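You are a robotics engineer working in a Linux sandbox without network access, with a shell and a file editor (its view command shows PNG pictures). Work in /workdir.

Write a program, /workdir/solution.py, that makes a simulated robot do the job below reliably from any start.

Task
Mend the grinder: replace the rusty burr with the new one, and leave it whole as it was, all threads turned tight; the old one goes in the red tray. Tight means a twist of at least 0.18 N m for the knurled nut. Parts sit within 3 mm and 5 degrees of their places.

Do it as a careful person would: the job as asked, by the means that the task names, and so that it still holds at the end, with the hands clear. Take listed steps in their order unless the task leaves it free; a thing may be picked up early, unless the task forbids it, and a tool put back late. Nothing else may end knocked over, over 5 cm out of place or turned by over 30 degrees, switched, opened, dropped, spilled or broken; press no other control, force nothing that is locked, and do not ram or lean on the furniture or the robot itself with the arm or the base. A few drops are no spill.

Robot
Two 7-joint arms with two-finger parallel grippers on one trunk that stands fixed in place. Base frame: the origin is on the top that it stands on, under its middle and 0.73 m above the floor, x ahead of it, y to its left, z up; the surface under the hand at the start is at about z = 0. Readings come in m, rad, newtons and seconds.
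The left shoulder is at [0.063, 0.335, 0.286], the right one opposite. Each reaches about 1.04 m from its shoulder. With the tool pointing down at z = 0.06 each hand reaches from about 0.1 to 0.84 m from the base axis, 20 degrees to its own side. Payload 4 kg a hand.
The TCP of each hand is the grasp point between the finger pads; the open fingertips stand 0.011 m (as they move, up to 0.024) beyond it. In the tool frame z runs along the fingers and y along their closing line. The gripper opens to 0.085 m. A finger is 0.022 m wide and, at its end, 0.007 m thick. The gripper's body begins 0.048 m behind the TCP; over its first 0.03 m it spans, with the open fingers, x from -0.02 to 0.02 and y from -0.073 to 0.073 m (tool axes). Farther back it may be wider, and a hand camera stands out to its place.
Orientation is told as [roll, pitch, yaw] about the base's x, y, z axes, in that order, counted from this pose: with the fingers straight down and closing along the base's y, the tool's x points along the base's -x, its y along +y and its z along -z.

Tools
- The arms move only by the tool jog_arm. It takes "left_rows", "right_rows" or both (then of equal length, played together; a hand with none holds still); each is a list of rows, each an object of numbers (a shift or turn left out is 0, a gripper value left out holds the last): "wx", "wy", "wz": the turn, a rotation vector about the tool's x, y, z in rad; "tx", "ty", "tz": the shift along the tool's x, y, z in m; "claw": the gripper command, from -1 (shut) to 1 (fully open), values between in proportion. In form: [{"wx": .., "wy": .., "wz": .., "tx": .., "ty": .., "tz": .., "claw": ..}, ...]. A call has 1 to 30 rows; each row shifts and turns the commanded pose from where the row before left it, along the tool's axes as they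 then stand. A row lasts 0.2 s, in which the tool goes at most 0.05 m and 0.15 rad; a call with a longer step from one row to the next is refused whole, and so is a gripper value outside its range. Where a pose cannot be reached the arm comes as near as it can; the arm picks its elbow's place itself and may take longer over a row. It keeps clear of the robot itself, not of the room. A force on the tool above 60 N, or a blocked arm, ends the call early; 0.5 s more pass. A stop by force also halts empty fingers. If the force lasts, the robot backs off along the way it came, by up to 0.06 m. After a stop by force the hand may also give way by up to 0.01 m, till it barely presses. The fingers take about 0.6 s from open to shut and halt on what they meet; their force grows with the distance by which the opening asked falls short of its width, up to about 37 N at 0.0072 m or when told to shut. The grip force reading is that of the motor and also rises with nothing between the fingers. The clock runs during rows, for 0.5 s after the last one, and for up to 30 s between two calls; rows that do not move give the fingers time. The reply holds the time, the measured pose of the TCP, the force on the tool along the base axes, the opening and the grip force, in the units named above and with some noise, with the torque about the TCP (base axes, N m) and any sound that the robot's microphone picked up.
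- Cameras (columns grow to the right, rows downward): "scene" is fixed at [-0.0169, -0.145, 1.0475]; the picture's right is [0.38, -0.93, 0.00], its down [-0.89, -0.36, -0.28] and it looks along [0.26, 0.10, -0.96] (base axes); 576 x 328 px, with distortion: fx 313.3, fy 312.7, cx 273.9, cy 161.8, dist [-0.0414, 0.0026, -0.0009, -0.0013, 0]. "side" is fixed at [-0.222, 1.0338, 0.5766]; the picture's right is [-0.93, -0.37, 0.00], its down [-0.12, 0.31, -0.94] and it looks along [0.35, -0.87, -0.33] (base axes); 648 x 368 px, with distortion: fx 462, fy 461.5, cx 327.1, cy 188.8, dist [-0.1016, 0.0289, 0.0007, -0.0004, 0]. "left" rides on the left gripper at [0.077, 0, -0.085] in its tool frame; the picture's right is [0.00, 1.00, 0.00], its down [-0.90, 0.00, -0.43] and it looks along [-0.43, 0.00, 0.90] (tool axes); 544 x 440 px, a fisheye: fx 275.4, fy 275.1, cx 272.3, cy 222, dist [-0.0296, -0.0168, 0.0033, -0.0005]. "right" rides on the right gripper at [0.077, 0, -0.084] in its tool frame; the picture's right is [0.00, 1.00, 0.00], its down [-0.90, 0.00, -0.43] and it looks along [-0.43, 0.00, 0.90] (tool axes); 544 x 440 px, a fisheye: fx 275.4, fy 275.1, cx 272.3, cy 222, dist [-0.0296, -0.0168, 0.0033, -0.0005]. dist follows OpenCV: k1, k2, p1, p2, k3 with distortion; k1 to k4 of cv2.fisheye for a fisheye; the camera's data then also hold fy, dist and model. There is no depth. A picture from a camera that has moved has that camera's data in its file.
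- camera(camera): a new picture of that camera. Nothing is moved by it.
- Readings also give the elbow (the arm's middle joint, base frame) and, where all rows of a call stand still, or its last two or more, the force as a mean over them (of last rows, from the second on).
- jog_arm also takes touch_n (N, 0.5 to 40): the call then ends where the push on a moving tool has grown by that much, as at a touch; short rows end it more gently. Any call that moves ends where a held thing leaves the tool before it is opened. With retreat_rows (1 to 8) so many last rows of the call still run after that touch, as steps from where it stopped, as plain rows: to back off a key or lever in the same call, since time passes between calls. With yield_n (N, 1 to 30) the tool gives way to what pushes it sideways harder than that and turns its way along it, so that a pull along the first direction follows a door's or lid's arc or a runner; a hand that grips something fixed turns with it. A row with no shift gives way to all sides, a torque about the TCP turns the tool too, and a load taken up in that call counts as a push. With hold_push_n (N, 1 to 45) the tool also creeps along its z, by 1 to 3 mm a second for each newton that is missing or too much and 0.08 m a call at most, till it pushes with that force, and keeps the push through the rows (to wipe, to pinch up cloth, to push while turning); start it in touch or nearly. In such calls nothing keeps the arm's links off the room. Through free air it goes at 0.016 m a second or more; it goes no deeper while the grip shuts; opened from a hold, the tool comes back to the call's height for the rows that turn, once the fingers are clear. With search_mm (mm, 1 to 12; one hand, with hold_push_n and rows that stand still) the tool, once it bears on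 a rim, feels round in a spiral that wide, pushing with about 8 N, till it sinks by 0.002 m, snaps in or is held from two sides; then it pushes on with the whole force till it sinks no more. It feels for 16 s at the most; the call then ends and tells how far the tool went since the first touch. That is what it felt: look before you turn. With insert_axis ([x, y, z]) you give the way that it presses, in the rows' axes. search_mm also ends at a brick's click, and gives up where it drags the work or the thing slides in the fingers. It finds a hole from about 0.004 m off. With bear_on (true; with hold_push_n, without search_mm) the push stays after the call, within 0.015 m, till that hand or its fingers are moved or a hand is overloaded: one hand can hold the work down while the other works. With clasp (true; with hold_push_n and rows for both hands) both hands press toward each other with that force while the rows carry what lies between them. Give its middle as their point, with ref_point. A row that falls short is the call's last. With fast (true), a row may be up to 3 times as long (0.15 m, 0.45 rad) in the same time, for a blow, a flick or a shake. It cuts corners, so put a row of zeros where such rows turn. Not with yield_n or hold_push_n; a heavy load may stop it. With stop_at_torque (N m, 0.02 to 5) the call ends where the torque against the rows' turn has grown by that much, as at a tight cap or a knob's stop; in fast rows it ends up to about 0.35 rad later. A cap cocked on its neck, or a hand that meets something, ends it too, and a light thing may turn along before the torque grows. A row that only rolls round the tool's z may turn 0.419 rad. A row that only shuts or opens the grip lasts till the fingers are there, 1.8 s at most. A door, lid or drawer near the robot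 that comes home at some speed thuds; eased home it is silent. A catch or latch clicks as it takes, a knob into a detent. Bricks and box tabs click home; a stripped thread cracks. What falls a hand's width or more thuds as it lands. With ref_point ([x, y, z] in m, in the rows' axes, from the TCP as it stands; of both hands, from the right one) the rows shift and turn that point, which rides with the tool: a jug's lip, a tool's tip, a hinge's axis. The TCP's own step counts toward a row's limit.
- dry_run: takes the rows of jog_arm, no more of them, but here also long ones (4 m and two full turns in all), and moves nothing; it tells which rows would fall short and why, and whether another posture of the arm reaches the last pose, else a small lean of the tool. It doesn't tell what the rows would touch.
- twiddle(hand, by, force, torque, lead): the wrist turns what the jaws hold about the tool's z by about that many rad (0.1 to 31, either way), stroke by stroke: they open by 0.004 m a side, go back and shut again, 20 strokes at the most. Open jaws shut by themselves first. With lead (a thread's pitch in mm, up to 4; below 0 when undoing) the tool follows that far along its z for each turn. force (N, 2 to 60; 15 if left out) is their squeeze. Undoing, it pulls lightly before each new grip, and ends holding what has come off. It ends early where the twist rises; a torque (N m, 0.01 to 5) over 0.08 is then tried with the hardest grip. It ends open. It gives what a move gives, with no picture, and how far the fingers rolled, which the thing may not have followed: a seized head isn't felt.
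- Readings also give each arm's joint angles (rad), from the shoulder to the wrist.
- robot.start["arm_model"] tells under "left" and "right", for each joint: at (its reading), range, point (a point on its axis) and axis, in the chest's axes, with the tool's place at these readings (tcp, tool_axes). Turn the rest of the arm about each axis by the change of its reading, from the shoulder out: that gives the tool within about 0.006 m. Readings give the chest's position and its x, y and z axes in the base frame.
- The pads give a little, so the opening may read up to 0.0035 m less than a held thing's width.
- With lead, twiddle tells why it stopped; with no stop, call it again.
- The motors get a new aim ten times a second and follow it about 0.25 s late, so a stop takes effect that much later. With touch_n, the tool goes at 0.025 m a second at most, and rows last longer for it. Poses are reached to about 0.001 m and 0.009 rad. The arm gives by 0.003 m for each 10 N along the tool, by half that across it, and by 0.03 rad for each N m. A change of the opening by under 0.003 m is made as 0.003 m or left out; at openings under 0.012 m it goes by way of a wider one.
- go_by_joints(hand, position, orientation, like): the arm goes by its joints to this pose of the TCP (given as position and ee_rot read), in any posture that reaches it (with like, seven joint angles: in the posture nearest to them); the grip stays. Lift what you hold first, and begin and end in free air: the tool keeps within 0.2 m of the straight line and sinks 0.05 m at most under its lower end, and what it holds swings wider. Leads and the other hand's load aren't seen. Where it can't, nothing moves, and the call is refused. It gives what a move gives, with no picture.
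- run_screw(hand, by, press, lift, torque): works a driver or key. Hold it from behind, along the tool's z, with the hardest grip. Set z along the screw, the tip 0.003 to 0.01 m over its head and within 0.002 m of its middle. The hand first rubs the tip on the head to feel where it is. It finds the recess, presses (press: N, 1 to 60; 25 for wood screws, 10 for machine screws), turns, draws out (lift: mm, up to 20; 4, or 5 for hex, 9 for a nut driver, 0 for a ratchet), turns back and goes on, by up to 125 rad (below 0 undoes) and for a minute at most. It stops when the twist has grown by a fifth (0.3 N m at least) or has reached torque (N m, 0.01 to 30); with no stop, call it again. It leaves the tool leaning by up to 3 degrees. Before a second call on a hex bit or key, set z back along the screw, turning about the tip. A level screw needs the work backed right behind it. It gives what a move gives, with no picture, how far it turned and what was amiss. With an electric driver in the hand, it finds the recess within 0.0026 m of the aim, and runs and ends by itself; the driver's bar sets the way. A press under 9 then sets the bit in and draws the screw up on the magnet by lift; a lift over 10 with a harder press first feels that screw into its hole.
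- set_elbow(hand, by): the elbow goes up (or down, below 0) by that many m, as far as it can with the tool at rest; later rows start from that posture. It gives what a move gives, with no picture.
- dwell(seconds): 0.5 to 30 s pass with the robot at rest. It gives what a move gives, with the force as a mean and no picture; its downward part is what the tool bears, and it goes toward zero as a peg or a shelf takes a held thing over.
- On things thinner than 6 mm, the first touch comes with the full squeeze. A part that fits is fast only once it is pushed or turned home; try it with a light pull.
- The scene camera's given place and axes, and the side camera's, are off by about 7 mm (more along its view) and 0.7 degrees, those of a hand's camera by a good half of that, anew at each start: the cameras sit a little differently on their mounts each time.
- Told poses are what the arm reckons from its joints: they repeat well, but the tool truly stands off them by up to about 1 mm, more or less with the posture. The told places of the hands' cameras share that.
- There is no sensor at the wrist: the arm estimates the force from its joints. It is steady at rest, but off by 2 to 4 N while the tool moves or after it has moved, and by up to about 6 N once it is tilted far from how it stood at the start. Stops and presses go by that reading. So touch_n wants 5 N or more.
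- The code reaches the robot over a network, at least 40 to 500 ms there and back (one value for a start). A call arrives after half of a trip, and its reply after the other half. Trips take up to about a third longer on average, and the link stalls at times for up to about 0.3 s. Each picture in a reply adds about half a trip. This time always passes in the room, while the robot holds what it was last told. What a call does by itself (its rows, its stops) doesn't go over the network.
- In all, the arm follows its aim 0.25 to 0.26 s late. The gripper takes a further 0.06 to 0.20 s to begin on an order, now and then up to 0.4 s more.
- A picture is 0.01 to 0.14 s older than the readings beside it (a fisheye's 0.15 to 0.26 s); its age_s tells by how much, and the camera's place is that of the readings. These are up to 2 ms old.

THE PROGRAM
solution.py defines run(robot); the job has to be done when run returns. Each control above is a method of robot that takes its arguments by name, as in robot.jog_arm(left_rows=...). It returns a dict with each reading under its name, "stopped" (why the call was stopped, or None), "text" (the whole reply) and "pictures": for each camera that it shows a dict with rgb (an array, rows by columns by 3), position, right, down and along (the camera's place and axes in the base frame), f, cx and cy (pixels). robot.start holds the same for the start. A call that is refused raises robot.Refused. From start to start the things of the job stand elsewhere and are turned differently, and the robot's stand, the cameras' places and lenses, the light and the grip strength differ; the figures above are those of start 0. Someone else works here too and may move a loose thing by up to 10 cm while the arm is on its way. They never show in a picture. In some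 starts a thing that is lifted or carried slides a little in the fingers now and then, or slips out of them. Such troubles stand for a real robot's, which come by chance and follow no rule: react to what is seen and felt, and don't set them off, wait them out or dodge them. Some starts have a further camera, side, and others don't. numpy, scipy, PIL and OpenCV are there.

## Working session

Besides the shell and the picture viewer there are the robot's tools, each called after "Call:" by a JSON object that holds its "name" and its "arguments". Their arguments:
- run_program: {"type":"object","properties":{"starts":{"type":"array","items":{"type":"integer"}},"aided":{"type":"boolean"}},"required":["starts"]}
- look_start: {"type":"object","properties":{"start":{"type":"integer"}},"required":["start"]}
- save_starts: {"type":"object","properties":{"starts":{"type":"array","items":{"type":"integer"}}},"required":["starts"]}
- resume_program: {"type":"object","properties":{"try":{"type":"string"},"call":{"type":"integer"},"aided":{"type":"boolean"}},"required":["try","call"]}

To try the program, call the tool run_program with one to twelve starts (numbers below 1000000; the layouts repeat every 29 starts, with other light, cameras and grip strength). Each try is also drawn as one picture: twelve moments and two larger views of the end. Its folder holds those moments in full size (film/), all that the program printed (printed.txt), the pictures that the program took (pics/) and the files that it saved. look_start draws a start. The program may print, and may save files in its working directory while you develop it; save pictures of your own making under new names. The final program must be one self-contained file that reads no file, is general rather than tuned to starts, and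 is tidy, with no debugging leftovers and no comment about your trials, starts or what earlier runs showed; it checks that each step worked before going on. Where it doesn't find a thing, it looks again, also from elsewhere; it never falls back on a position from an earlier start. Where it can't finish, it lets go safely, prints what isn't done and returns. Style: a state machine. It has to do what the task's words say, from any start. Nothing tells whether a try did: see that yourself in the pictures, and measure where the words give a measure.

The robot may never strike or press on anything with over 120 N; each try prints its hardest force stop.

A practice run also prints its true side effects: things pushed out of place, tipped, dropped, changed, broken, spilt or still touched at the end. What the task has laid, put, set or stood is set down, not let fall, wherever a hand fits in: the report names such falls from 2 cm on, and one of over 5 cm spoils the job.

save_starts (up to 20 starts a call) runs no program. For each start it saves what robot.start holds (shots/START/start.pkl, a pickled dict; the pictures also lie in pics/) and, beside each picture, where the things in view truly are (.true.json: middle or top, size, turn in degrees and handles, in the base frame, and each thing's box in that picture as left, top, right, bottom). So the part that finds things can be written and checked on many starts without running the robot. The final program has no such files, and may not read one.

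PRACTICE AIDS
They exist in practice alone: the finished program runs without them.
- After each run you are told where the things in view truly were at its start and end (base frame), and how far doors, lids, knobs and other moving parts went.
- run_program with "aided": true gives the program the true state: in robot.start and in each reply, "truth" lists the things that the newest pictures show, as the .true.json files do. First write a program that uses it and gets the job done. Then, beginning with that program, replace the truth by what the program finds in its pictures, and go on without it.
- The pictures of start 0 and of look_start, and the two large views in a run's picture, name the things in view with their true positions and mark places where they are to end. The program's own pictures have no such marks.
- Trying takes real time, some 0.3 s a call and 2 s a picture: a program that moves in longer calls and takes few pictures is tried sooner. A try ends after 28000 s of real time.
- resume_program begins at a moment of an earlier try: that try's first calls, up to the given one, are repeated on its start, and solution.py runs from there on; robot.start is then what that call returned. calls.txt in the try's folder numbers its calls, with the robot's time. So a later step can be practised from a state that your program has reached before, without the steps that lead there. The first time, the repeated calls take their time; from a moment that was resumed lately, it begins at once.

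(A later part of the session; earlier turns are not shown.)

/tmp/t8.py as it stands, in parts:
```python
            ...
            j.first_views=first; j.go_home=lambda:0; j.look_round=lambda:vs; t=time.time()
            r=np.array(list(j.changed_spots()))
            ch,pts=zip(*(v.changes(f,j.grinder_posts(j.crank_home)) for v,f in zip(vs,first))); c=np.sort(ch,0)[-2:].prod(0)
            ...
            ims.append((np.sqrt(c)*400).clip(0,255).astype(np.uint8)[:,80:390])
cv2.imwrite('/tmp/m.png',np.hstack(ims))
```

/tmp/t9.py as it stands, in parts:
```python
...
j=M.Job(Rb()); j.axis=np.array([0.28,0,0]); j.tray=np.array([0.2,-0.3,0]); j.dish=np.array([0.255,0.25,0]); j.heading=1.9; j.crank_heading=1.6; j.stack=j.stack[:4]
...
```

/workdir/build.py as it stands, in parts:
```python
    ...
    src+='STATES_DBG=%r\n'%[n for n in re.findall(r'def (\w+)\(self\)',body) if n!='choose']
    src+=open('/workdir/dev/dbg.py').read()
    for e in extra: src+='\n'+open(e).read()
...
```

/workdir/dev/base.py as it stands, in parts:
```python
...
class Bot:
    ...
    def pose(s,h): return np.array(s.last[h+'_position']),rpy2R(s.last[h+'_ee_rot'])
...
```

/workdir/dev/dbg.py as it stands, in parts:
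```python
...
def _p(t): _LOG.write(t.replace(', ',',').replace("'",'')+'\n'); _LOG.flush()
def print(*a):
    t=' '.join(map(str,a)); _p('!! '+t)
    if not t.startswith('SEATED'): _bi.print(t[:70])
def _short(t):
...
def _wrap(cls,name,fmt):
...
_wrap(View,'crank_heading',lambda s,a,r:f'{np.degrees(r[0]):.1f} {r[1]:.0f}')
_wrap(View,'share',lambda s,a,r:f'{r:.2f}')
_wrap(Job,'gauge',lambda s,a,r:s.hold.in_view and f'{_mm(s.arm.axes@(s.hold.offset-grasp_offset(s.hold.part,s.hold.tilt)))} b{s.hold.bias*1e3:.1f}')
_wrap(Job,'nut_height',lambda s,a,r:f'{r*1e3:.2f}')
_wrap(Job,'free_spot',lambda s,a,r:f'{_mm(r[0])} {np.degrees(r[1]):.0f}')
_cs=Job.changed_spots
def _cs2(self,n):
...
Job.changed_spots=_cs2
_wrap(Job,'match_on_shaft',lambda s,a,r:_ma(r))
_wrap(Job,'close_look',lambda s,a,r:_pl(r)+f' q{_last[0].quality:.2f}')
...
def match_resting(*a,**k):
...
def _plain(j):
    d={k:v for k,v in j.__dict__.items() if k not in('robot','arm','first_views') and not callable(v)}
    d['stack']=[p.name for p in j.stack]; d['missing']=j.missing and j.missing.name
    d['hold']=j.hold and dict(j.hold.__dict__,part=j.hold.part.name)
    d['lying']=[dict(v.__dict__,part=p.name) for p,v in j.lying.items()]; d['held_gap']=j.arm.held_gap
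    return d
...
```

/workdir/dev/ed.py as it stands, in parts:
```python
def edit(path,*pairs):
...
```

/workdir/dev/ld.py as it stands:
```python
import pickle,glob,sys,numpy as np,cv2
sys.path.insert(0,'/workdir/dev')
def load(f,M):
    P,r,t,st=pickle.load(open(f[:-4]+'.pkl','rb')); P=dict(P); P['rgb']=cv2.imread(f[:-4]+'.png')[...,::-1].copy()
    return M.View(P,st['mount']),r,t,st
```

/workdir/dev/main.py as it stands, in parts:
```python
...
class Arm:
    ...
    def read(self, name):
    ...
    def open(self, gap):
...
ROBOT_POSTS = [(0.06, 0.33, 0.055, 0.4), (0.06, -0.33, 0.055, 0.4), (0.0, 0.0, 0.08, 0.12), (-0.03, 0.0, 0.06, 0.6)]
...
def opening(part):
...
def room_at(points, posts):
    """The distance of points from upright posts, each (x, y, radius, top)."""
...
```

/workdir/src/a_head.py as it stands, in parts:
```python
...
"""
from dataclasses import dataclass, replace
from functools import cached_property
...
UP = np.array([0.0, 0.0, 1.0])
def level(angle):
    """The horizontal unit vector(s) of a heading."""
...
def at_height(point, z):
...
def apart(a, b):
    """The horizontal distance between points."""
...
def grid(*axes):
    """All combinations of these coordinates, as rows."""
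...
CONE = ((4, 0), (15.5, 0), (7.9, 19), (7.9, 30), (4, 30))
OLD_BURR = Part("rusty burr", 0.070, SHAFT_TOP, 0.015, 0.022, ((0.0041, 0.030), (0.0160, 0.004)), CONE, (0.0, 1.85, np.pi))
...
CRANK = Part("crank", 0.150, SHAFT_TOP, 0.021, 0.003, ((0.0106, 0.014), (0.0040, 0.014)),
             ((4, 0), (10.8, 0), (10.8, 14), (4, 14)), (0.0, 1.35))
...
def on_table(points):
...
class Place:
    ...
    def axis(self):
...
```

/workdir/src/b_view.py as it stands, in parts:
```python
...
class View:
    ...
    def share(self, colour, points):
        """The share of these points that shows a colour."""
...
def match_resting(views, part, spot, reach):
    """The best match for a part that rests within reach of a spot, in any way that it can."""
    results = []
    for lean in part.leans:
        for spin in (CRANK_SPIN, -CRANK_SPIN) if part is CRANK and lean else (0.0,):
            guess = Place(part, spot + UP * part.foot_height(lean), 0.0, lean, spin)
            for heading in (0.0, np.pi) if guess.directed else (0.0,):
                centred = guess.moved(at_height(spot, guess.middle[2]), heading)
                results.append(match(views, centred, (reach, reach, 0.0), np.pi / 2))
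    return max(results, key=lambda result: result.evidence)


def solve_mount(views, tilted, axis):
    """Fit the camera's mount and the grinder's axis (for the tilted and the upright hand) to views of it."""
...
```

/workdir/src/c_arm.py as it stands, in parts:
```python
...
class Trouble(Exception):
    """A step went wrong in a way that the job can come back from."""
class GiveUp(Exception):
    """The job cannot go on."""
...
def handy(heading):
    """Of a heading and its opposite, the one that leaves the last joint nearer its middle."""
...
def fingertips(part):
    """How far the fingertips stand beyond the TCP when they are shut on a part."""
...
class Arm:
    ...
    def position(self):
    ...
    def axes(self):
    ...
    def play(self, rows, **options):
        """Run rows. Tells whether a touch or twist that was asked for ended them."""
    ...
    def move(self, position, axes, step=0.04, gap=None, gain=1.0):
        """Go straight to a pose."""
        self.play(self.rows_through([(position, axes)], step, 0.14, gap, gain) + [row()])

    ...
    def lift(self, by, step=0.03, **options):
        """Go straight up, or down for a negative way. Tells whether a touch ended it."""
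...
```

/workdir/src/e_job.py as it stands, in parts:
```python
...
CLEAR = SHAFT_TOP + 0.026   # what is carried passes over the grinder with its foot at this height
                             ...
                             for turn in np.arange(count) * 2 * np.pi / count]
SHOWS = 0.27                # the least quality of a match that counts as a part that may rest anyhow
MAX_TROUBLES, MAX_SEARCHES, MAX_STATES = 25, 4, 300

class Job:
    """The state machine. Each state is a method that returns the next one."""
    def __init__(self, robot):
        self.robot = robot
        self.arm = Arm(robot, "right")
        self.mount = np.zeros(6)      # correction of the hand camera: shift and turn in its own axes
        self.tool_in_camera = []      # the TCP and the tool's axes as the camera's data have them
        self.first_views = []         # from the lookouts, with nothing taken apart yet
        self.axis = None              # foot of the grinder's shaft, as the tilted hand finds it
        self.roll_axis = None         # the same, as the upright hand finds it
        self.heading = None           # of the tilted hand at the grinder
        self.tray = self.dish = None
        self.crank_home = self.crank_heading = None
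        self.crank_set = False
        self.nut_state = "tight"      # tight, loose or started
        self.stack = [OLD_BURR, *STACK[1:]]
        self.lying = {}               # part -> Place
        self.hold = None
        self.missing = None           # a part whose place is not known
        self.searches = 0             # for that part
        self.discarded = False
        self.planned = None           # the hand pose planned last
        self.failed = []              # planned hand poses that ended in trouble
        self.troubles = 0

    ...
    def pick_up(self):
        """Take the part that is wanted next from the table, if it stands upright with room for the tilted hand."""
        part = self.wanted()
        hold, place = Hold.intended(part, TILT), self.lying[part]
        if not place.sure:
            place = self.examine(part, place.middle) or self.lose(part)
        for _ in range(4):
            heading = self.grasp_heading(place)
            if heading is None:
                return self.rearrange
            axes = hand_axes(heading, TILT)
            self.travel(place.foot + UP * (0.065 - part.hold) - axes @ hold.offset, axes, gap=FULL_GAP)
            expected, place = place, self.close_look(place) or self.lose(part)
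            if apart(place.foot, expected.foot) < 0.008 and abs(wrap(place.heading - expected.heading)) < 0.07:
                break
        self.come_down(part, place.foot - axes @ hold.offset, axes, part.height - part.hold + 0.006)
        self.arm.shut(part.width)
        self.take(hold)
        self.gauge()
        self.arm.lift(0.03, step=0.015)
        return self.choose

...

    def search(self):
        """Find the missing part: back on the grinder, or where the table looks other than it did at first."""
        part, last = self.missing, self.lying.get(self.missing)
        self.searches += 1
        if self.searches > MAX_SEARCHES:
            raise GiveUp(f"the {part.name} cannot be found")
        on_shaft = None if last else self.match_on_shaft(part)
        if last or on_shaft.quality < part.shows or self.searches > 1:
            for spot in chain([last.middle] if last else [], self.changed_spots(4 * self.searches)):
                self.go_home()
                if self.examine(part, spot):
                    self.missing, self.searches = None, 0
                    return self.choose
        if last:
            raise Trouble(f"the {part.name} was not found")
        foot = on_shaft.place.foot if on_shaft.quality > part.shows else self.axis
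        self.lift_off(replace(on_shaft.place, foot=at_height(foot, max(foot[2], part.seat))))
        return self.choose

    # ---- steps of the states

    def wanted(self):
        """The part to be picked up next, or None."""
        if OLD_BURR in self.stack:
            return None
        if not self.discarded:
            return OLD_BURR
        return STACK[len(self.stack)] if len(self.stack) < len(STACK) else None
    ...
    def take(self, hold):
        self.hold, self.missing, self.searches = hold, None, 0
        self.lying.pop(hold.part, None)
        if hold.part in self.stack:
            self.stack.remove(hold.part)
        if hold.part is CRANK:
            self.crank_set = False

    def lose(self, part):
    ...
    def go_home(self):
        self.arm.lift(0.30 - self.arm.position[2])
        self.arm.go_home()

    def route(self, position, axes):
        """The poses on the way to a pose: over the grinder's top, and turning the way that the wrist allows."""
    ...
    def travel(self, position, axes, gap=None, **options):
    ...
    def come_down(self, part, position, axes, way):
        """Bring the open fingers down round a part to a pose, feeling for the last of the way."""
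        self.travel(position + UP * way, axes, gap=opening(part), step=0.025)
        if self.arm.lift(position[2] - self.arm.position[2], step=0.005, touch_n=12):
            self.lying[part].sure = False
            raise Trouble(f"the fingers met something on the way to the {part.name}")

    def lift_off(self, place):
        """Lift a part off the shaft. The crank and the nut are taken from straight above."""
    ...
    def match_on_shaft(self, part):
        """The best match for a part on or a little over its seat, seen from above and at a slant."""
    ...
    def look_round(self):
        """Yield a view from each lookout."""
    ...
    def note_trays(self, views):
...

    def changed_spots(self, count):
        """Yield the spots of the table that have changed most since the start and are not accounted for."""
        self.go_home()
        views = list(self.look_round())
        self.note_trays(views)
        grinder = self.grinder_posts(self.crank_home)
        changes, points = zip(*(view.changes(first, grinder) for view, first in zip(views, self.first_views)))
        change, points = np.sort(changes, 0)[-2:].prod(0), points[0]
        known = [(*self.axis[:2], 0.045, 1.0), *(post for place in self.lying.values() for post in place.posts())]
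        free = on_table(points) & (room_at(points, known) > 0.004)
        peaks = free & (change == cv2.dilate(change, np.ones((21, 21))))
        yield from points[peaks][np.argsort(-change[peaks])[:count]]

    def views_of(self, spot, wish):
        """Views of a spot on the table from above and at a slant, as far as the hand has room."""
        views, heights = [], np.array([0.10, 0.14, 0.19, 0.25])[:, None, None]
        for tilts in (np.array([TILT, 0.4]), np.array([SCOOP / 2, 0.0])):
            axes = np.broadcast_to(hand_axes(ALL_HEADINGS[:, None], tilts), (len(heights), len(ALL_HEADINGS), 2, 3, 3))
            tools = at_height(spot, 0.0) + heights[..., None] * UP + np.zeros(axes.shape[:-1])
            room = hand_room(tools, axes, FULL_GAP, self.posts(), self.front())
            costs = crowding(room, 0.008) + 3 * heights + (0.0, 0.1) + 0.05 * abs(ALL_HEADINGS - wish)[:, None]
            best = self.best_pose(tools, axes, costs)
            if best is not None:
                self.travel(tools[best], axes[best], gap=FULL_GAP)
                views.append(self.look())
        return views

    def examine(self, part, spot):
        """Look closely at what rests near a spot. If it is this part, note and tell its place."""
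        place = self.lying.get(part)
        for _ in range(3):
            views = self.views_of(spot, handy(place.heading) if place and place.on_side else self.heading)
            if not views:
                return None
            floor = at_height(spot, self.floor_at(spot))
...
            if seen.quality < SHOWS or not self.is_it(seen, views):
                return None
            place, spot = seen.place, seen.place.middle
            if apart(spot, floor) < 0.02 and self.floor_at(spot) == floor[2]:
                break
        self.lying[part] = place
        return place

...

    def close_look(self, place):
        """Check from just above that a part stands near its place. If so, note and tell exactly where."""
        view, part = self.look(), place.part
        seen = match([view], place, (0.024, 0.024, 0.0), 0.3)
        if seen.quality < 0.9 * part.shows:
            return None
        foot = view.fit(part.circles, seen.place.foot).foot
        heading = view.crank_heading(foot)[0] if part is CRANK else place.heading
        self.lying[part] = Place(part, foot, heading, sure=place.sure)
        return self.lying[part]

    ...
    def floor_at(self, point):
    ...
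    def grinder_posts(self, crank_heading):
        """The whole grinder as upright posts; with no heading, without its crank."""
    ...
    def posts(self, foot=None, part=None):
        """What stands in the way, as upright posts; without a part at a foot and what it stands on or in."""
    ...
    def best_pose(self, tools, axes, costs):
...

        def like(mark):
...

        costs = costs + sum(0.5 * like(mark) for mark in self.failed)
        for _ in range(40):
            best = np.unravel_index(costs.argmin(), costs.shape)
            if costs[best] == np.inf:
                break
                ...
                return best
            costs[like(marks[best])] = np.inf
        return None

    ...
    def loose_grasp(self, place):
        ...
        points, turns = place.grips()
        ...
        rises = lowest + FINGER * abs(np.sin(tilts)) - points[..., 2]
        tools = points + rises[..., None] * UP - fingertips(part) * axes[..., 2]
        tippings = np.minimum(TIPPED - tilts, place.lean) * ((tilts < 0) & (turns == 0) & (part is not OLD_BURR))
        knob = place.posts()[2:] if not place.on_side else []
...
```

```bash
cd /workdir && for s in 17 20; do echo "--- $s"; f=runs/016_start$s/log.txt; n=$(grep -n "DROP" $f | tail -1 | cut -d: -f1); tail -n +$((n-1)) $f | grep "^!!\|left the tool\|^   \.\(rest\|match\|close\|changed\|loose\|free\)\| v[0-9]* [a-z]" | awk '!/resting/ || /resting '$([ $s = 17 ] && echo hopper || echo ring)'/' | cut -c1-150 | head -24; done; grep -n "DROP" -B2 -A3 runs/016_start17/log.txt | cut -c1-120 | head -14
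```

```text
--- 17
   .free_spot [250.0,-80.0,0.0] 120
!! DROP hopper put_aside
!! put_aside: the part left the fingers
  #160 v026 brass hopper[0.838,-0.479,-0.703] y111.0 t90; knurled nut[0.181,0.025,0.008] y-22.0 t0;
   .match_on_shaft hopper [241.0,121.1,110.6] h0 l0 s0.0 q0.18 e22
   .changed_spots [[184,6],[280,194],[278,266],[262,364]]
   .resting hopper [160.6,22.0,26.5] h172 l90 s0.0 q0.15 e1
   .resting hopper [273.4,228.2,26.5] h2 l90 s0.0 q0.24 e35
   .resting hopper [272.8,261.0,26.5] h-3 l90 s0.0 q0.18 e12
   .resting hopper [254.0,379.0,26.5] h-88 l90 s0.0 q0.15 e0
!! search: the fingers shut to 8 mm,not 53 mm
   .match_on_shaft hopper [252.1,110.1,128.0] h0 l0 s0.0 q0.18 e23
   .changed_spots [[280,194],[280,268],[260,372],[270,326],[92,-432],[160,366],[152,306],[154,414]]
   .resting hopper [274.4,227.0,26.5] h2 l90 s0.0 q0.25 e37
   .resting hopper [279.4,262.0,26.5] h0 l90 s0.0 q0.19 e17
   .resting hopper [262.2,391.0,26.5] h-66 l90 s0.0 q0.13 e-7
   .resting hopper [246.0,295.8,26.5] h236 l90 s0.0 q0.13 e-9
   .resting hopper [104.0,-408.8,26.5] h89 l90 s0.0 q0.29 e25
   .resting hopper [105.8,-393.2,26.5] h269 l90 s0.0 q0.33 e29
!! take_off: the arm does not get to its pose
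!! recover: stopped in row 1 (right hand): the arm was blocked (arm near the robots body); the commanded pose is now the measured one
!! recover: stopped in row 2 (right hand): the arm was blocked (arm near the robots body); the commanded pose is now the measured one
!! recover: stopped in row 1 (right hand): the arm was blocked (arm near the robots body); the commanded pose is now the measured one
!! recover: stopped in row 1 (right hand): the arm was blocked (arm near the robots body); the commanded pose is now the measured one
--- 20
   .free_spot [350.0,260.0,0.0] 30
!! DROP ring burr put_aside
!! put_aside: the part left the fingers
  #153 v021 ring burr[0.28,0.228,0.018] y9.0 t164;
   .match_on_shaft ring burr [283.0,102.5,83.6] h0 l0 s0.0 q0.25 e52
   .changed_spots [[284,242],[254,-114],[196,-146],[192,328]]
   .resting ring burr [283.4,227.4,12.0] h0 l180 s0.0 q0.27 e56
   .resting ring burr [226.6,-86.4,22.4] h-6 l90 s0.0 q0.16 e2
   .resting ring burr [185.4,-137.4,22.4] h180 l90 s0.0 q0.21 e18
   .resting ring burr [212.0,322.0,22.4] h275 l90 s0.0 q0.21 e17
!! search: the fingers shut to 17 mm,not 45 mm
  #229 v035 rusty burr[0.284,0.1,0.085] y116.0 t0;
   .match_on_shaft ring burr [278.3,105.4,83.4] h0 l0 s0.0 q0.26 e58
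   .changed_spots [[286,240],[198,-146],[248,-132],[188,352],[216,190],[212,160],[266,444],[382,112]]
   .resting ring burr [283.4,227.4,12.0] h0 l180 s0.0 q0.27 e59
  #266 v045 rusty burr[0.275,-0.302,0.217] y156.0 t1;
  #270 v046 rusty burr[0.205,-0.261,0.048] y156.0 t0;
  #277 v047 rusty burr[0.206,-0.261,0.019] y157.0 t0;
   .close_look new burr [214.7,259.1,19.0] h0 l0 s0.0 q0.42
  #289 v050 new burr[0.285,0.099,0.219] y-65.0 t0;
  #295 v051 new burr[0.284,0.1,0.197] y-65.0 t0;
  #303 v052 new burr[0.284,0.1,0.085] y-65.0 t0;
   .match_on_shaft new burr [284.4,99.4,86.4] h0 l0 s0.0 q0.33 e45
   .resting ring burr [283.4,227.8,12.0] h0 l180 s0.0 q0.25 e47
79-== put_aside held=nut top=crank call 74
80-   .free_spot [210.0,0.0,0.0] 120
81:!! DROP nut put_aside
82-  #76 149s 19  [209.8,0.2,231.6] h120 t-0 F[0,0,0] g0.0 q[0.3,0.5,-1.3,0.4] >>heard: thud
83-!! put_aside: the part left the fingers
84-== recover held=nut top=crank call 76
--
175-== put_aside held=hopper top=ring burr call 153
176-   .free_spot [250.0,-80.0,0.0] 120
177:!! DROP hopper put_aside
178-  #155 260s 11  [252.5,-85.1,249.3] h120 t42 F[0,1,2] g0.0 q[0.0,0.2,-0.2,2.3] >>heard: thud
179-!! put_aside: the part left the fingers
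180-== recover held=hopper top=ring burr call 155
```

```bash
cd /workdir && f=runs/016_start14/log.txt; grep -n "^!!\|left the tool\|^   \.\(changed\|loose\|free\)\| v[0-9]* [a-z]\|^== rearr" $f | cut -c1-150 | head -62
```

```text
79:   .free_spot [310.0,-120.0,0.0] 100
98:   .free_spot [330.0,140.0,0.0] 90
110:  #100 v014 grinder crank[0.328,0.178,0.02] y91.0 t0; knurled nut[0.309,-0.12,0.008] y-102.0 t0;
120:   .free_spot [210.0,-120.0,0.0] 130
121:  #109 208s 5  [213.0,-124.9,232.7] h130 t42 F[-1,0,1] g24.8 q[-0.7,1.2,-1.9,0.9] STOP:heard: thud | stopped in row 5 (right hand): the held thing
123:!! put_aside: the part left the fingers
130:  #115 v016 hopper lid[0.211,-0.124,0.01] y107.0 t0;
145:   .changed_spots [[210,-124],[258,76],[246,-418],[140,82]]
175:   .free_spot [290.0,-200.0,0.0] 110
177:!! DROP hopper put_aside
179:!! put_aside: the part left the fingers
186:  #160 v026 brass hopper[0.051,-0.182,0.025] y108.0 t180;
203:   .changed_spots [[28,-180],[66,-186],[258,76],[142,-108]]
246:   .free_spot [350.0,-20.0,0.0] 80
249:  #212 v038 ring burr[0.349,-0.02,0.041] y54.0 t0;
260:  #220 v039 ring burr[0.35,-0.021,0.012] y54.0 t0;
269:  #228 414s 10  [260.9,-244.9,250.8] h139 t42 F[0,0,1] g0.0 q[0.3,0.3,0.6,2.9] STOP:heard: thud | stopped in row 7 (right hand): the held thing le
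271:!! discard: the part left the fingers
280:  #236 v042 rusty burr[0.256,-0.219,0.012] y-119.0 t110;
292:   .changed_spots [[260,-226],[258,76],[142,-108],[414,10]]
320:!! pick_up: the rusty burr is not where it was
361:== rearrange held=None top=None call 292
362:   .loose_grasp [250.1,-195.4,28.9] h106 t-22->-22 turn0.0 lean106
374:  #305 v055 rusty burr[0.152,-0.354,0.199] y-178.0 t109;
386:  #316 v056 rusty burr[0.208,-0.301,0.016] y-178.0 t110;
396:  #324 v058 new burr[0.209,0.229,0.019] y-90.0 t0;
401:!! DROP new burr fit
403:!! fit: the part left the fingers
410:  #332 v059 new burr[0.214,0.107,0.015] y-81.0 t0;
424:   .changed_spots [[218,222],[228,108],[142,-108],[112,178]]
508:== rearrange held=None top=None call 415
521:   .loose_grasp [224.4,119.6,47.6] h230 t42->42 turn0.0 lean0
526:!! rearrange: the fingers shut to 0 mm,not 12 mm
535:  #440 v070 new burr[0.211,0.104,0.015] y-86.0 t0;
584:== rearrange held=None top=None call 481
625:!! rearrange: the hand cannot get at the new burr
656:  #544 v074 new burr[0.212,0.103,0.015] y-91.0 t0;
662:  #548 v075 new burr[0.226,0.005,0.216] y-175.0 t0;
669:  #554 v076 new burr[0.225,0.006,0.195] y-175.0 t0;
679:  #562 v077 new burr[0.225,0.006,0.085] y-176.0 t0;
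697:  #576 v081 ring burr[0.225,0.005,0.216] y89.0 t1;
701:  #579 v082 ring burr[0.226,0.005,0.092] y89.0 t0;
708:  #585 v083 ring burr[0.225,0.006,0.082] y89.0 t0;
725:== rearrange held=None top=ring burr call 596
726:   .loose_grasp [54.8,-175.8,25.0] h60 t-22->68 turn0.0 lean90
735:   .free_spot [350.0,-220.0,0.0] 90
750:  #619 v087 brass hopper[0.344,-0.195,0.027] y-180.0 t90;
761:== rearrange held=None top=ring burr call 625
762:   .loose_grasp [345.9,-177.2,31.5] h91 t-22->68 turn0.0 lean0
771:   .free_spot [330.0,-200.0,0.0] 90
785:  #647 v089 brass hopper[0.329,-0.201,0.025] y-150.0 t0;
810:  #666 v093 brass hopper[0.226,0.005,0.227] y-131.0 t0;
817:  #672 v094 brass hopper[0.226,0.006,0.122] y-128.0 t0;
824:  #678 v095 brass hopper[0.226,0.005,0.112] y-128.0 t0;
856:  #704 v101 hopper lid[0.226,0.006,0.213] y62.0 t1;
863:  #710 v102 hopper lid[0.226,0.005,0.191] y62.0 t0;
873:  #718 v103 hopper lid[0.226,0.005,0.141] y63.0 t0;
892:  #732 v107 grinder crank[0.209,0.041,0.221] y115.0 t2;
896:  #735 v108 grinder crank[0.21,0.04,0.199] y115.0 t2;
906:  #743 v109 grinder crank[0.209,0.04,0.168] y115.0 t4;
923:  #756 v112 grinder crank[0.227,0.044,0.168] y88.0 t4;
928:== rearrange held=None top=crank call 758
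```

```bash
cd /workdir && f=runs/016_start14/log.txt; sed -n '375,386p;670,679p;818,824p' $f | cut -c1-135; cat runs/016_start14/printed.txt | grep -i -v "^pick_up\|^search\|^rearr" | head; ls runs/016_start14 | grep -v "^v[0-9]\|^job"; echo; f=runs/016_start19/log.txt; grep "DROP\| v[0-9]* hopper lid" $f | cut -c1-100 | tail -12; grep -l "dropped" runs/*/printed.txt runs/*/*.txt 2>/dev/null | sort -u | head
```

```text
   .find_tray [198.2,-309.6,0.0]
  #307 561s 2  [169.4,-336.2,245.2] h45 t-22 F[0,-1,-1] g14.8 q[-0.1,-0.1,-0.4,0.5]
  #308 563s 3  [226.6,-281.5,243.9] h45 t-22 F[1,-1,0] g14.8 q[0.0,0.1,-0.5,0.2]
  #309 565s 6  [225.8,-282.5,62.7] h45 t-22 F[1,-1,0] g14.8 q[0.2,0.5,-0.4,-0.2]
  #310 567s 7 {touch_n: 7} [225.5,-282.7,37.5] h45 t-22 F[0,0,-1] g14.8 q[0.2,0.6,-0.3,-0.3]
  #311 569s 11 {touch_n: 5} [226.0,-283.0,32.6] h45 t-22 F[1,0,1] g14.8 q[0.2,0.6,-0.3,-0.3] TOUCH
  #312 570s dwel {seconds: 0.5} [226.0,-283.1,32.6] h45 t-22 F[1,0,1] g14.8 q[0.2,0.6,-0.3,-0.3]
   .slide_down -0.3
  #313 572s 1  [225.9,-283.1,32.6] h45 t-22 F[1,0,1] g37.2 q[0.2,0.6,-0.3,-0.3]
  #314 573s 3  [225.9,-282.7,52.2] h45 t-22 F[-1,-1,0] g37.2 q[0.2,0.6,-0.4,-0.2]
  #315 575s 5  [225.6,-282.6,227.6] h45 t-22 F[0,0,0] g37.2 q[-0.0,0.1,-0.5,0.2]
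  #316 v056 rusty burr[0.208,-0.301,0.016] y-178.0 t110;
   .gauge [0.3,-0.7,-0.0] b2.7
  #555 805s 17 {touch_n: 5} [228.7,-0.3,213.1] h115 t42 F[0,0,-1] g14.8 q[0.4,0.2,-0.1,2.3]
  #556 810s 23 {touch_n: 7} [228.3,-0.5,123.4] h115 t42 F[1,0,0] g14.8 q[0.4,0.5,-0.1,2.7]
  #557 812s 12 {touch_n: 5} [228.6,-0.4,118.4] h115 t42 F[1,0,1] g14.8 q[0.4,0.5,-0.1,2.7] TOUCH
  #558 813s dwel {seconds: 0.5} [228.6,-0.4,118.4] h115 t42 F[0,0,1] g14.8 q[0.4,0.5,-0.1,2.7]
   .slide_down +0.8
  #559 814s 1  [227.5,-0.0,118.4] h115 t42 F[0,0,1] g37.2 q[0.4,0.5,-0.1,2.7]
  #560 816s 3  [228.6,0.1,138.4] h115 t42 F[0,0,0] g37.2 q[0.4,0.5,-0.1,2.6]
  #561 817s 4  [225.1,5.4,225.2] h115 t42 F[-1,0,0] g60.0 q[0.5,0.2,-0.1,2.2]
  #562 v077 new burr[0.225,0.006,0.085] y-176.0 t0;
   .gauge [0.2,-0.7,0.0] b-1.0
  #673 1014s 15 {touch_n: 5} [227.9,0.9,135.0] h115 t42 F[0,0,2] g52.9 q[-0.2,0.7,-1.0,1.8] TOUCH
  #674 1015s dwel {seconds: 0.5} [227.9,0.9,135.0] h115 t42 F[0,-1,2] g52.9 q[-0.2,0.7,-1.0,1.8]
  #675 1016s 1  [227.9,0.9,135.1] h115 t42 F[0,0,2] g74.8 q[-0.2,0.7,-1.0,1.8]
  #676 1018s 3  [227.8,1.4,155.8] h115 t42 F[0,0,0] g74.8 q[-0.2,0.7,-1.1,1.8]
  #677 1019s 3  [225.7,5.3,224.7] h115 t42 F[0,-1,0] g74.8 q[-0.4,0.5,-1.2,1.7]
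  #678 v095 brass hopper[0.226,0.005,0.112] y-128.0 t0;
put_aside: the part left the fingers
DROP hopper put_aside
put_aside: the part left the fingers
discard: the part left the fingers
DROP new burr fit
fit: the part left the fingers
put_aside: the part left the fingers
not finished, as too many setbacks; left to do: fit the nut, tighten a
calls.txt
film
film.png
first.pkl
log.txt
pics
printed.txt
solution.py

  #112 v015 hopper lid[0.309,-0.139,0.039] y69.0 t0;
  #120 v016 hopper lid[0.309,-0.139,0.01] y68.0 t0;
!! DROP lid fit
  #275 v047 hopper lid[0.278,-0.053,0.01] y66.0 t0; knurled nut[0.241,-0.092,0.008] y-138.0 t0;
!! DROP lid put_aside
  #325 v057 hopper lid[0.29,-0.049,0.01] y62.0 t0;
!! DROP lid put_aside
  #377 v067 hopper lid[0.298,-0.049,0.01] y73.0 t0;
  #429 v079 hopper lid[0.276,0.051,0.213] y89.0 t0;
  #435 v080 hopper lid[0.277,0.051,0.191] y88.0 t0;
  #443 v081 hopper lid[0.277,0.051,0.141] y89.0 t0;
```

```bash
cd /workdir && printf 'def run(robot):\n    robot.dwell(seconds=1)\n' > solution.py; sed -n '108,112p;227,232p' runs/016_start14/calls.txt | cut -c1-80
```

```text
108 205.6 s dry_run
109 207.5 s jog_arm
110 208.8 s dwell
111 210.3 s jog_arm
112 211.6 s jog_arm
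227 411.9 s dry_run
228 413.9 s jog_arm
229 415.1 s dwell
230 416.4 s jog_arm
231 417.6 s jog_arm
232 423.4 s go_by_joints
```

Call:
{"name": "resume_program", "arguments": {"try": "016_start14", "call": 112}}

```text
start 14: the program ran to its end; ended at 213 s after 1 calls; force stops 0; side effects: none; picture: runs/017_start14/film.png
truly, at the start (base frame, m): iron spice grinder middle [0.226, 0.006, 0.089], turned 88.0 degrees; new burr middle [0.209, 0.229, 0.019], turned -95.0 degrees; ring burr middle [0.226, 0.006, 0.082], turned 88.0 degrees; brass hopper middle [0.226, 0.006, 0.112], turned 88.0 degrees; hopper lid middle [0.226, 0.006, 0.14], turned 88.0 degrees; grinder crank middle [0.227, 0.044, 0.17], turned 88.0 degrees; knurled nut middle [0.226, 0.006, 0.172], turned 88.0 degrees; scrap top [0.201, -0.305, 0.004], turned -123.0 degrees; grinder leaflet middle [0.557, -0.025, 0.303], turned -90.0 degrees; coffee mill crank middle [0.648, 0.27, 0.358], turned to -0.0 degrees (shut 0.0, open 360.0); coffee mill drawer middle [0.59, 0.243, 0.214], slid to -0.0 (shut 0.0, open 0.07); coffee mill middle [0.59, 0.27, 0.253], turned 0.0 degrees; red tray middle [0.201, -0.305, 0.011], turned -123.0 degrees
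truly, at the end (base frame, m): iron spice grinder middle [0.226, 0.005, 0.089], turned 89.0 degrees; new burr middle [0.209, 0.229, 0.019], turned -95.0 degrees; ring burr middle [0.226, 0.005, 0.082], turned 89.0 degrees; brass hopper middle [0.226, 0.005, 0.112], turned 89.0 degrees; hopper lid middle [0.211, -0.124, 0.01], turned 107.0 degrees; grinder crank middle [0.328, 0.178, 0.02], turned 91.0 degrees; knurled nut middle [0.309, -0.12, 0.008], turned -102.0 degrees; rusty burr middle [0.226, 0.005, 0.085], turned 89.0 degrees; scrap top [0.201, -0.305, 0.004], turned -123.0 degrees; red tray middle [0.201, -0.305, 0.011], turned -123.0 degrees; grinder leaflet middle [0.557, -0.025, 0.303], turned -90.0 degrees
truly, parts that move: coffee mill crank turns from 0 (shut) to 360 (open) degrees: -0 at the start, -0 to -0 on the way, -0 at the end; coffee mill drawer slides from 0 (shut) to 70 (open) mm: -0 at the start, -0 to -0 on the way, -0 at the end
```

Call:
{"name": "resume_program", "arguments": {"try": "016_start14", "call": 232}}

```text
start 14: the program ran to its end; ended at 426 s after 1 calls; force stops 0; side effects: sg burr old was dropped, not set down; picture: runs/018_start14/film.png
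truly, at the start (base frame, m): iron spice grinder middle [0.226, 0.006, 0.089], turned 88.0 degrees; new burr middle [0.209, 0.229, 0.019], turned -95.0 degrees; ring burr middle [0.226, 0.006, 0.082], turned 88.0 degrees; brass hopper middle [0.226, 0.006, 0.112], turned 88.0 degrees; hopper lid middle [0.226, 0.006, 0.14], turned 88.0 degrees; grinder crank middle [0.227, 0.044, 0.17], turned 88.0 degrees; knurled nut middle [0.226, 0.006, 0.172], turned 88.0 degrees; scrap top [0.201, -0.305, 0.004], turned -123.0 degrees; grinder leaflet middle [0.557, -0.025, 0.303], turned -90.0 degrees; coffee mill crank middle [0.648, 0.27, 0.358], turned to -0.0 degrees (shut 0.0, open 360.0); coffee mill drawer middle [0.59, 0.243, 0.214], slid to -0.0 (shut 0.0, open 0.07); coffee mill middle [0.59, 0.27, 0.253], turned 0.0 degrees; red tray middle [0.201, -0.305, 0.011], turned -123.0 degrees
truly, at the end (base frame, m): iron spice grinder middle [0.226, 0.005, 0.089], turned 89.0 degrees; new burr middle [0.209, 0.229, 0.019], turned -95.0 degrees; ring burr middle [0.35, -0.021, 0.012], turned 54.0 degrees; brass hopper middle [0.051, -0.182, 0.025], turned 108.0 degrees; hopper lid middle [0.211, -0.124, 0.01], turned 107.0 degrees; grinder crank middle [0.328, 0.178, 0.02], turned 91.0 degrees; knurled nut middle [0.309, -0.12, 0.008], turned -102.0 degrees; rusty burr middle [0.266, -0.333, 0.015], turned 136.0 degrees; scrap top [0.2, -0.304, 0.004], turned -122.0 degrees; grinder leaflet middle [0.557, -0.025, 0.303], turned -90.0 degrees; coffee mill drawer middle [0.59, 0.243, 0.214], slid to -0.0 (shut 0.0, open 0.07); coffee mill middle [0.59, 0.27, 0.253], turned 0.0 degrees; red tray middle [0.2, -0.304, 0.011], turned -122.0 degrees; blue spares dish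 middle [0.209, 0.229, 0.006], turned -95.0 degrees
truly, parts that move: coffee mill crank turns from 0 (shut) to 360 (open) degrees: -0 at the start, -0 to -0 on the way, -0 at the end; coffee mill drawer slides from 0 (shut) to 70 (open) mm: -0 at the start, -0 to -0 on the way, -0 at the end
```

```bash
cd /workdir; f=runs/016_start14/log.txt; sed -n '440,527p' $f | grep -v "dry[0-9]\|resting [^n]\|resting nut" | cut -c1-200; sed -n '440,527p' $f | grep "dry[0-9]" | sed 's/.*(row [0-9]*: //; s/;.*//' | sort | uniq -c; echo ...; sed -n '923,945p' $f | grep -v "dry[0-9]" | cut -c1-160;  sed -n '923,945p' $f | grep -c "dry[0-9]"
```

```text
  #363 654s 5  [230.0,108.2,227.5] h220 t41 F[0,-1,1] g84.8 q[0.9,1.0,-0.5,2.6]
  #364 658s 16  [227.3,108.1,226.1] h110 t-11 F[1,0,0] g84.8 q[1.3,0.6,0.1,0.6]
  #365 659s 5  [227.7,108.3,100.1] h110 t-11 F[1,0,0] g84.8 q[1.3,0.7,0.1,0.6]
  #366 v068
   .resting new burr [214.4,106.6,15.0] h0 l0 s0.0 q0.37 e58
   .share 0.00
   .share 0.04
== pick_up held=None top=None call 366
  #368 669s 5  [228.1,108.1,228.1] h110 t-11 F[1,-1,1] g84.8 q[1.3,0.5,0.1,0.7]
  #369 672s 9  [221.3,107.3,227.0] h170 t-0 F[0,0,1] g84.8 q[1.1,0.5,-0.2,1.7]
  #370 676s 10  [213.6,105.3,225.8] h230 t41 F[-1,-1,2] g84.8 q[1.0,1.0,-0.5,2.7]
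  #371 678s 5  [214.9,105.8,100.5] h230 t43 F[-1,-1,1] g84.8 q[1.0,1.2,-0.4,2.7]
  #372 679s 2  [213.6,106.4,101.0] h230 t42 F[-1,-2,1] g84.8 q[1.0,1.2,-0.4,2.7]
  #373 v069
   .resting new burr [213.8,107.0,15.0] h0 l0 s0.0 q0.41 e33
   .share 0.00
== rearrange held=None top=None call 415
   .loose_grasp [224.4,119.6,47.6] h230 t42->42 turn0.0 lean0
  #429 697s 2  [225.2,119.5,102.3] h230 t42 F[0,-3,0] g37.2 q[1.0,1.2,-0.4,2.7]
  #430 700s 11 {touch_n: 12} [225.1,119.2,46.8] h230 t42 F[-1,-1,1] g37.2 q[1.0,1.3,-0.4,2.8]
  #431 702s 1  [226.0,120.5,49.8] h230 t42 F[0,0,5] g0.0 q[1.0,1.3,-0.4,2.8]
  #432 703s 3  [226.0,120.5,49.8] h230 t42 F[0,1,5] g0.0 q[1.0,1.3,-0.4,2.8]
!! rearrange: the fingers shut to 0 mm,not 12 mm
== recover held=None top=None call 432
     54 joint 6 at its end (1 is at the shoulder)
...
  #756 v112 grinder crank[0.227,0.044,0.168] y88.0 t4;
   .crank_heading 87.4 149
== pick_up held=None top=crank call 756
== rearrange held=None top=crank call 758
   .loose_grasp [312.7,-127.3,30.4] h110 t20->20 turn0.0 lean0
  #760 1133s 5  [313.6,-126.5,227.9] h111 t20 F[1,1,1] g60.0 q[-1.9,-0.3,-2.0,2.2]
  #761 1135s 7  [312.3,-128.3,84.7] h110 t20 F[0,0,1] g47.9 q[-2.2,-0.6,-2.2,2.7]
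  #762 1138s 11 {touch_n: 12} [312.3,-127.5,29.9] h110 t20 F[1,0,2] g47.9 q[-2.3,-0.8,-2.3,2.9]
  #763 1139s 1  [312.5,-127.4,30.1] h110 t20 F[1,0,1] g26.0 q[-2.3,-0.8,-2.3,2.9]
  #764 1140s 3  [312.4,-127.4,30.1] h110 t20 F[1,0,2] g26.0 q[-2.3,-0.8,-2.3,2.9]
  #765 1142s 3  [312.0,-127.8,59.3] h110 t20 F[1,-1,0] g26.0 q[-2.2,-0.7,-2.3,2.8]
== put_aside held=nut top=crank call 765
   .free_spot [310.0,-80.0,0.0] 110
  #767 1144s 6  [312.7,-129.3,235.1] h110 t20 F[1,0,0] g26.0 q[-1.9,-0.3,-2.0,2.1]
  #768 1146s 3  [312.2,-86.7,234.5] h110 t20 F[2,0,1] g0.0 q[-1.8,-0.3,-2.0,2.1] STOP:heard: thud | stopped in row 3 (right hand): the held thing left the tool;
  #769 1147s dwel {seconds: 0.5} [312.2,-86.7,234.5] h110 t21 F[2,0,1] g0.0 q[-1.8,-0.3,-2.0,2.1] >>heard: thud
!! put_aside: the part left the fingers
== recover held=nut top=crank call 769
  #770 1148s 1  [312.2,-86.7,234.4] h110 t21 F[2,0,1] g48.5 q[-1.8,-0.3,-2.0,2.1]
  #771 1149s 3  [311.7,-86.9,301.0] h110 t20 F[1,0,0] g48.5 q[-1.7,-0.2,-1.9,1.9]
  #772 1157s go_b  [319.7,-40.4,340.0] h112 t0 F[1,1,1] g48.5 q[0.8,0.2,-0.1,1.1]
2
```

```bash
cd /workdir && for s in 3 11 12 13; do grep -c "dry[0-9]" runs/015_start$s/log.txt; done; sed -n '926,927p' runs/016_start14/log.txt | cut -c1-200; cat > /tmp/t8b.py <<'E'
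import re
s=open('/tmp/t8.py').read().replace('j.changed_spots()','j.changed_spots(4)').replace('n<3','n<4').replace("cv2.imwrite('/tmp/m.png',np.hstack(ims))",'')
exec(s)
E
python /tmp/t8b.py runs/016_start14 runs/016_start15 runs/016_start6 runs/016_start20 runs/016_start19 runs/016_start17 | sed 's/, /,/g' | awk '!s[$1 $2 $3]++ || 1' | cut -c1-130
```

```text
0
0
0
0
  #757 dry4 right hand would fall short: row 4 (row 4: joint 1,7 at its end (1 is at the shoulder); short by 0.012 m and 0.0 rad; another posture of the arm reaches the last pose)
  #758 dry4 right hand would fall short: row 4 (row 4: joint 1,7 at its end (1 is at the shoulder); short by 0.051 m and 0.0 rad; another posture of the arm reaches the last pose)
start14 lid [(210,-124,0.547),(258,76,0.063),(246,-418,0.005),(140,82,0.005)] 8.6
start14 hopper [(28,-180,2.325),(66,-186,1.632),(258,76,0.033),(142,-108,0.011)] 8.6
start14 rusty burr [(260,-226,1.117),(258,76,0.024),(142,-108,0.012),(414,10,0.009)] 9.2
start14 new burr [(218,222,0.141),(228,108,0.104),(142,-108,0.013),(112,178,0.01)] 8.6
start15 rusty burr [(280,-222,1.138),(244,-154,0.023),(390,160,0.009),(386,112,0.009)] 9.0
start15 rusty burr [(280,-222,1.075),(246,-148,0.024),(388,162,0.01),(396,122,0.009)] 8.6
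start15 rusty burr [(282,-222,1.077),(248,-140,0.025),(386,96,0.016),(106,-140,0.011)] 8.3
start15 rusty burr [(280,-222,1.079),(246,-154,0.024),(392,156,0.008),(394,108,0.007)] 8.3
_start6 crank [(212,48,0.432),(282,86,0.01),(202,214,0.003),(286,252,0.002)] 8.8
_start6 crank [(212,48,0.379),(288,86,0.012),(112,-436,0.012),(202,214,0.003)] 8.5
_start6 crank [(212,50,0.432),(282,86,0.01),(-72,390,0.003),(202,214,0.003)] 8.2
_start6 crank [(212,48,0.424),(280,86,0.012),(200,220,0.003),(214,262,0.002)] 7.9
start20 ring burr [(284,242,1.528),(254,-114,0.014),(196,-146,0.01),(192,328,0.009)] 7.8
start20 ring burr [(286,240,1.511),(198,-146,0.011),(248,-132,0.01),(188,352,0.008)] 7.7
start20 ring burr [(226,252,0.124),(198,-148,0.013),(192,326,0.011),(246,-134,0.011)] 7.6
start20 ring burr [(226,252,0.133),(196,-150,0.013),(192,326,0.012),(214,178,0.011)] 8.5
start19 lid [(278,-56,0.337),(226,216,0.122),(338,116,0.045),(118,-126,0.009)] 9.5
start19 lid [(292,-52,0.376),(250,-98,0.126),(226,216,0.124),(338,116,0.044)] 9.0
start19 lid [(300,-48,0.368),(250,-98,0.128),(226,216,0.121),(338,116,0.044)] 9.2
start17 nut [(238,34,0.203),(-62,448,0.009),(-94,418,0.007),(-54,418,0.005)] 8.4
start17 hopper [(184,6,0.294),(280,194,0.029),(278,266,0.022),(262,364,0.022)] 8.8
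start17 hopper [(280,194,0.027),(280,268,0.024),(260,372,0.023),(270,324,0.02)] 9.9
```

```bash
cd /workdir && python - <<'E'
import sys; sys.path.insert(0,'dev')
from ed import edit
edit('src/a_head.py',"from dataclasses import","from collections import Counter\nfrom dataclasses import")
edit('src/b_view.py',
"""    return max(results, key=lambda result: result.evidence)


def solve_mount""","""    return max(results, key=lambda seen: (part is not CRANK or looks_brown(views, seen.place.knob), seen.evidence))


def looks_brown(views, middle):
    return np.mean([view.share(is_brown, middle + 0.005 * grid(*[(-1, 0, 1)] * 3)) for view in views]) > 0.4


def solve_mount""")
edit('src/c_arm.py',
"""        \"\"\"Go straight to a pose.\"\"\"
        self.play(""","""        \"\"\"Go straight to a pose; gently, with a part in the hand.\"\"\"
        step = min(step, 0.025) if self.held_gap else step
        self.play(""")
s=open('src/e_job.py').read()
def cut(a,b,new):
    global s
    i=s.index(a); j=s.index(b,i); s=s[:i]+new+s[j:]
cut("    def search(self):","    # ---- steps of the states",'''    def search(self):
        """Find the missing part, on the table or back on the grinder. If it shows nowhere, feel for it on the shaft."""
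        part = self.missing
        self.searches[part] += 1
        if self.searches[part] > MAX_SEARCHES:
            raise GiveUp(f"the {part.name} cannot be found and taken")
        on_shaft = None if part in self.lying else self.match_on_shaft(part)
        if not on_shaft or on_shaft.quality < part.shows or self.searches[part] > 1:
            seen = self.search_table(part)
            if seen:
                self.lying[part], self.missing = seen.place, None
                return self.choose
        if not on_shaft:
            raise Trouble(f"the {part.name} was not found")
        foot = on_shaft.place.foot if on_shaft.quality > part.shows else self.axis
        self.lift_off(replace(on_shaft.place, foot=at_height(foot, max(foot[2], part.seat))))
        return self.choose

''')
cut("    def changed_spots(self, count):","    def views_of(",'''    def changed_spots(self):
        """The spots of the table that have changed since the start and are not accounted for: clearly, and faintly."""
        self.go_home()
        views = list(self.look_round())
        self.note_trays(views)
        grinder = self.grinder_posts(self.crank_home)
        changes, points = zip(*(view.changes(first, grinder) for view, first in zip(views, self.first_views)))
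        change, points = np.sort(changes, 0)[-2:].prod(0), points[0]
        known = [*ROBOT_POSTS, (*self.axis[:2], 0.04, 1.0), (*self.dish[:2], 0.02, 1.0)]
        known += [post for part, place in self.lying.items() if part is not self.missing for post in place.posts()]
        peaks = on_table(points) & (room_at(points, known) > 0.004) & (change == cv2.dilate(change, np.ones((21, 21))))
        spots, clear = points[peaks][np.argsort(-change[peaks])], (change[peaks] > 0.05).sum()
        return spots[:clear], spots[clear:]

    def search_table(self, part):
        """The best match for a part at the spots that have changed, or None. Each new search goes further."""
        clear, faint = self.changed_spots()
        for spots, least in ((clear[:6], FAIR), ([self.dish, *faint[:2 * self.searches[part] - 2]], GOOD)):
            found = []
            for spot in spots:
                self.go_home()
                found += filter(None, [self.examine(part, spot, least)])
                if found and found[-1].quality > 1.2 * GOOD:
                    break
            if found:
                return max(found, key=lambda seen: seen.evidence)
        return None

''')
cut("    def examine(self, part, spot):","    def close_look(",'''    def examine(self, part, spot, least):
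        """Look closely at what rests near a spot. Tells the match if it is this part, with at least this quality."""
        place = self.lying.get(part)
        for _ in range(3):
            views = self.views_of(spot, handy(place.heading) if place and place.on_side else self.heading)
            if not views:
                return None
            floor = at_height(spot, self.floor_at(spot))
            seen = match_resting(views, part, floor, 0.05 if part is CRANK else 0.03)
            if seen.quality < least or not self.is_it(seen, views):
                return None
            place, spot = seen.place, seen.place.middle
            if apart(spot, floor) < 0.02 and self.floor_at(spot) == floor[2]:
                break
        return seen

    def is_it(self, seen, views):
        """Whether a match is the part that it is meant to be, and no other loose one."""
        place, part = seen.place, seen.place.part
        if part is CRANK:
            return looks_brown(views, place.knob)
        if part.profile == CONE and looks_brown(views, place.foot + 0.01 * place.axis) != (part is OLD_BURR):
            return False
        floor = at_height(place.middle, self.floor_at(place.middle))
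        return all(match_resting(views, other, floor, other.radius).evidence < seen.evidence
                   for other in self.lying if other.profile != part.profile)

''')
open('src/e_job.py','w').write(s)
edit('src/e_job.py',
"""SHOWS = 0.27                # the least quality of a match that counts as a part that may rest anyhow
MAX_TROUBLES, MAX_SEARCHES, MAX_STATES = 25, 4, 300""","""FAIR, GOOD = 0.2, 0.28      # the least quality of a match where something is known to rest, and elsewhere
MAX_TROUBLES, MAX_SEARCHES, MAX_STATES = 25, 5, 300""",
"self.searches = 0             # for that part","self.searches = Counter()     # for each part, since it was last in the hand",
"self.hold, self.missing, self.searches = hold, None, 0","self.hold, self.missing, self.searches[hold.part] = hold, None, 0",
"""            place = self.examine(part, place.middle) or self.lose(part)
""","""            place = self.lying[part] = (self.examine(part, place.middle, FAIR) or self.lose(part)).place
""",
"""        self.travel(position + UP * way, axes, gap=opening(part), step=0.025)
        if self.arm.lift(position[2] - self.arm.position[2], step=0.005, touch_n=12):
            self.lying[part].sure = False
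""","""        self.travel(position + UP * way, axes, gap=opening(part), step=0.025)
        self.missing = part
        if self.arm.lift(position[2] - self.arm.position[2], step=0.005, touch_n=12):
""",
"Bring the open fingers down round a part to a pose, feeling for the last of the way.","Bring the open fingers down round a part, feeling for the last of the way. Till taken, it counts as missing.",
"""        self.arm.lift(0.30 - self.arm.position[2])
        self.arm.go_home()

    def route""","""        \"\"\"Go up and to the home posture. An arm that is jammed well above the table goes there from where it is.\"\"\"
        try:
            self.arm.lift(0.30 - self.arm.position[2])
        except Trouble:
            if self.arm.position[2] < CLEAR:
                raise
        self.arm.go_home()

    def route""",
"""        for _ in range(40):
            best = np.unravel_index(costs.argmin(), costs.shape)
""","""        for attempt in range(30):
            best = np.unravel_index(costs.argmin(), costs.shape)
""",
"""            costs[like(marks[best])] = np.inf
""","""            if attempt == 0 and not self.hold:
                self.go_home()
            else:
                costs[like(marks[best])] = np.inf
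""",
"""        tools = points + rises[..., None] * UP - fingertips(part) * axes[..., 2]
""","""        ahead = 0.0 if place.on_side else 0.012 * np.sin(tilts)[:, None] * level(headings)
        tools = points + rises[..., None] * UP + ahead - fingertips(part) * axes[..., 2]
""")
edit('dev/dbg.py',"""_cs=Job.changed_spots
def _cs2(self,n):
    r=np.array(list(_cs(self,n))); _p(f'   .changed_spots {(r[:,:2]*1e3).round().astype(int).tolist()}'); yield from r
Job.changed_spots=_cs2
""","""_wrap(Job,'changed_spots',lambda s,a,r:f'{[(x[:n,:2]*1e3).round().astype(int).tolist() for x,n in zip(r,(9,3))]}')
""","_wrap(View,'share',lambda s,a,r:f'{r:.2f}')\n","",
"""d['missing']=j.missing and j.missing.name
""","""d['missing']=j.missing and j.missing.name; d.pop('searches')
""",
"""    if not t.startswith('SEATED'): _bi.print(t[:70])""","""    if t[:25]!=_prev[0]: _bi.print(t[:60])
    _prev[0]=t[:25]""","def print(*a):","_prev=['']\ndef print(*a):")
E
python build.py dbg && python /tmp/t9.py | cut -c1-150 | tail -9 && cp solution.py /tmp/sol_dbg.py && cat > solution.py <<'E'
def run(robot):
    print(robot.start["right_position"], robot.start["right_joint angles"])
    try:
        r=robot.go_by_joints(hand="right", position=[0.32, -0.04, 0.34], orientation=[0.0, 0.0, -1.2], like=[0.85, 0.2, 0.0, 1.6, 0.0, 1.3, 1.0])
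        print(r["stopped"], r["right_position"])
    except robot.Refused as e: print("refused", e)
E
```

```text
hopper [ 0.129 -0.113  0.031] [ 17. -22.  68.   0.   0.] -> [ 0.31 -0.14  0.  ] 100 axis [0. 0. 1.] bar 100 tcp z 43
hopper [ 0.091 -0.125  0.025] [ 20. -22.  68.   0.  90.] -> [ 0.33 -0.18  0.  ] 90 axis [0. 1. 0.] bar 180 tcp z 30
new burr [ 0.189 -0.145  0.029] [241.  20.  20.   0. 106.] -> [0.17 0.1  0.  ] 110 axis [-0.33  0.9  -0.28] bar -70 tcp z 29
crank [ 0.201 -0.122  0.03 ] [-102.   20.   20.    0.    0.] -> [ 0.25 -0.14  0.  ] 130 axis [ 0. -0.  1.] bar 130 tcp z 30
ring burr [ 0.094 -0.127  0.033] [170.  42.  42.   0.   0.] -> [ 0.31 -0.12  0.  ] 110 axis [ 0. -0.  1.] bar -60 tcp z 33
crank [0.075 0.229 0.029] [239. -22. -22. 180.  77.] -> [0.15 0.06 0.  ] -20 axis [-0.92  0.33  0.22] bar 71 tcp z 29
crank [ 0.28  -0.132  0.027] [59. -5. 68.  0.  4.] -> [ 0.21 -0.14  0.  ] -100 axis [-0.01 -0.07  1.  ] bar 173 tcp z 36
crank [ 0.245 -0.183  0.029] [ 51. -22. -22. 180.  77.] -> [ 0.35 -0.12  0.  ] -50 axis [-0.63  0.75  0.22] bar -141 tcp z 29
put the rusty burr in the red tray, fit the new burr, fit the ring burr, fit the hopper, fit the lid, fit the crank, fit the nut, tighten and check th
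```

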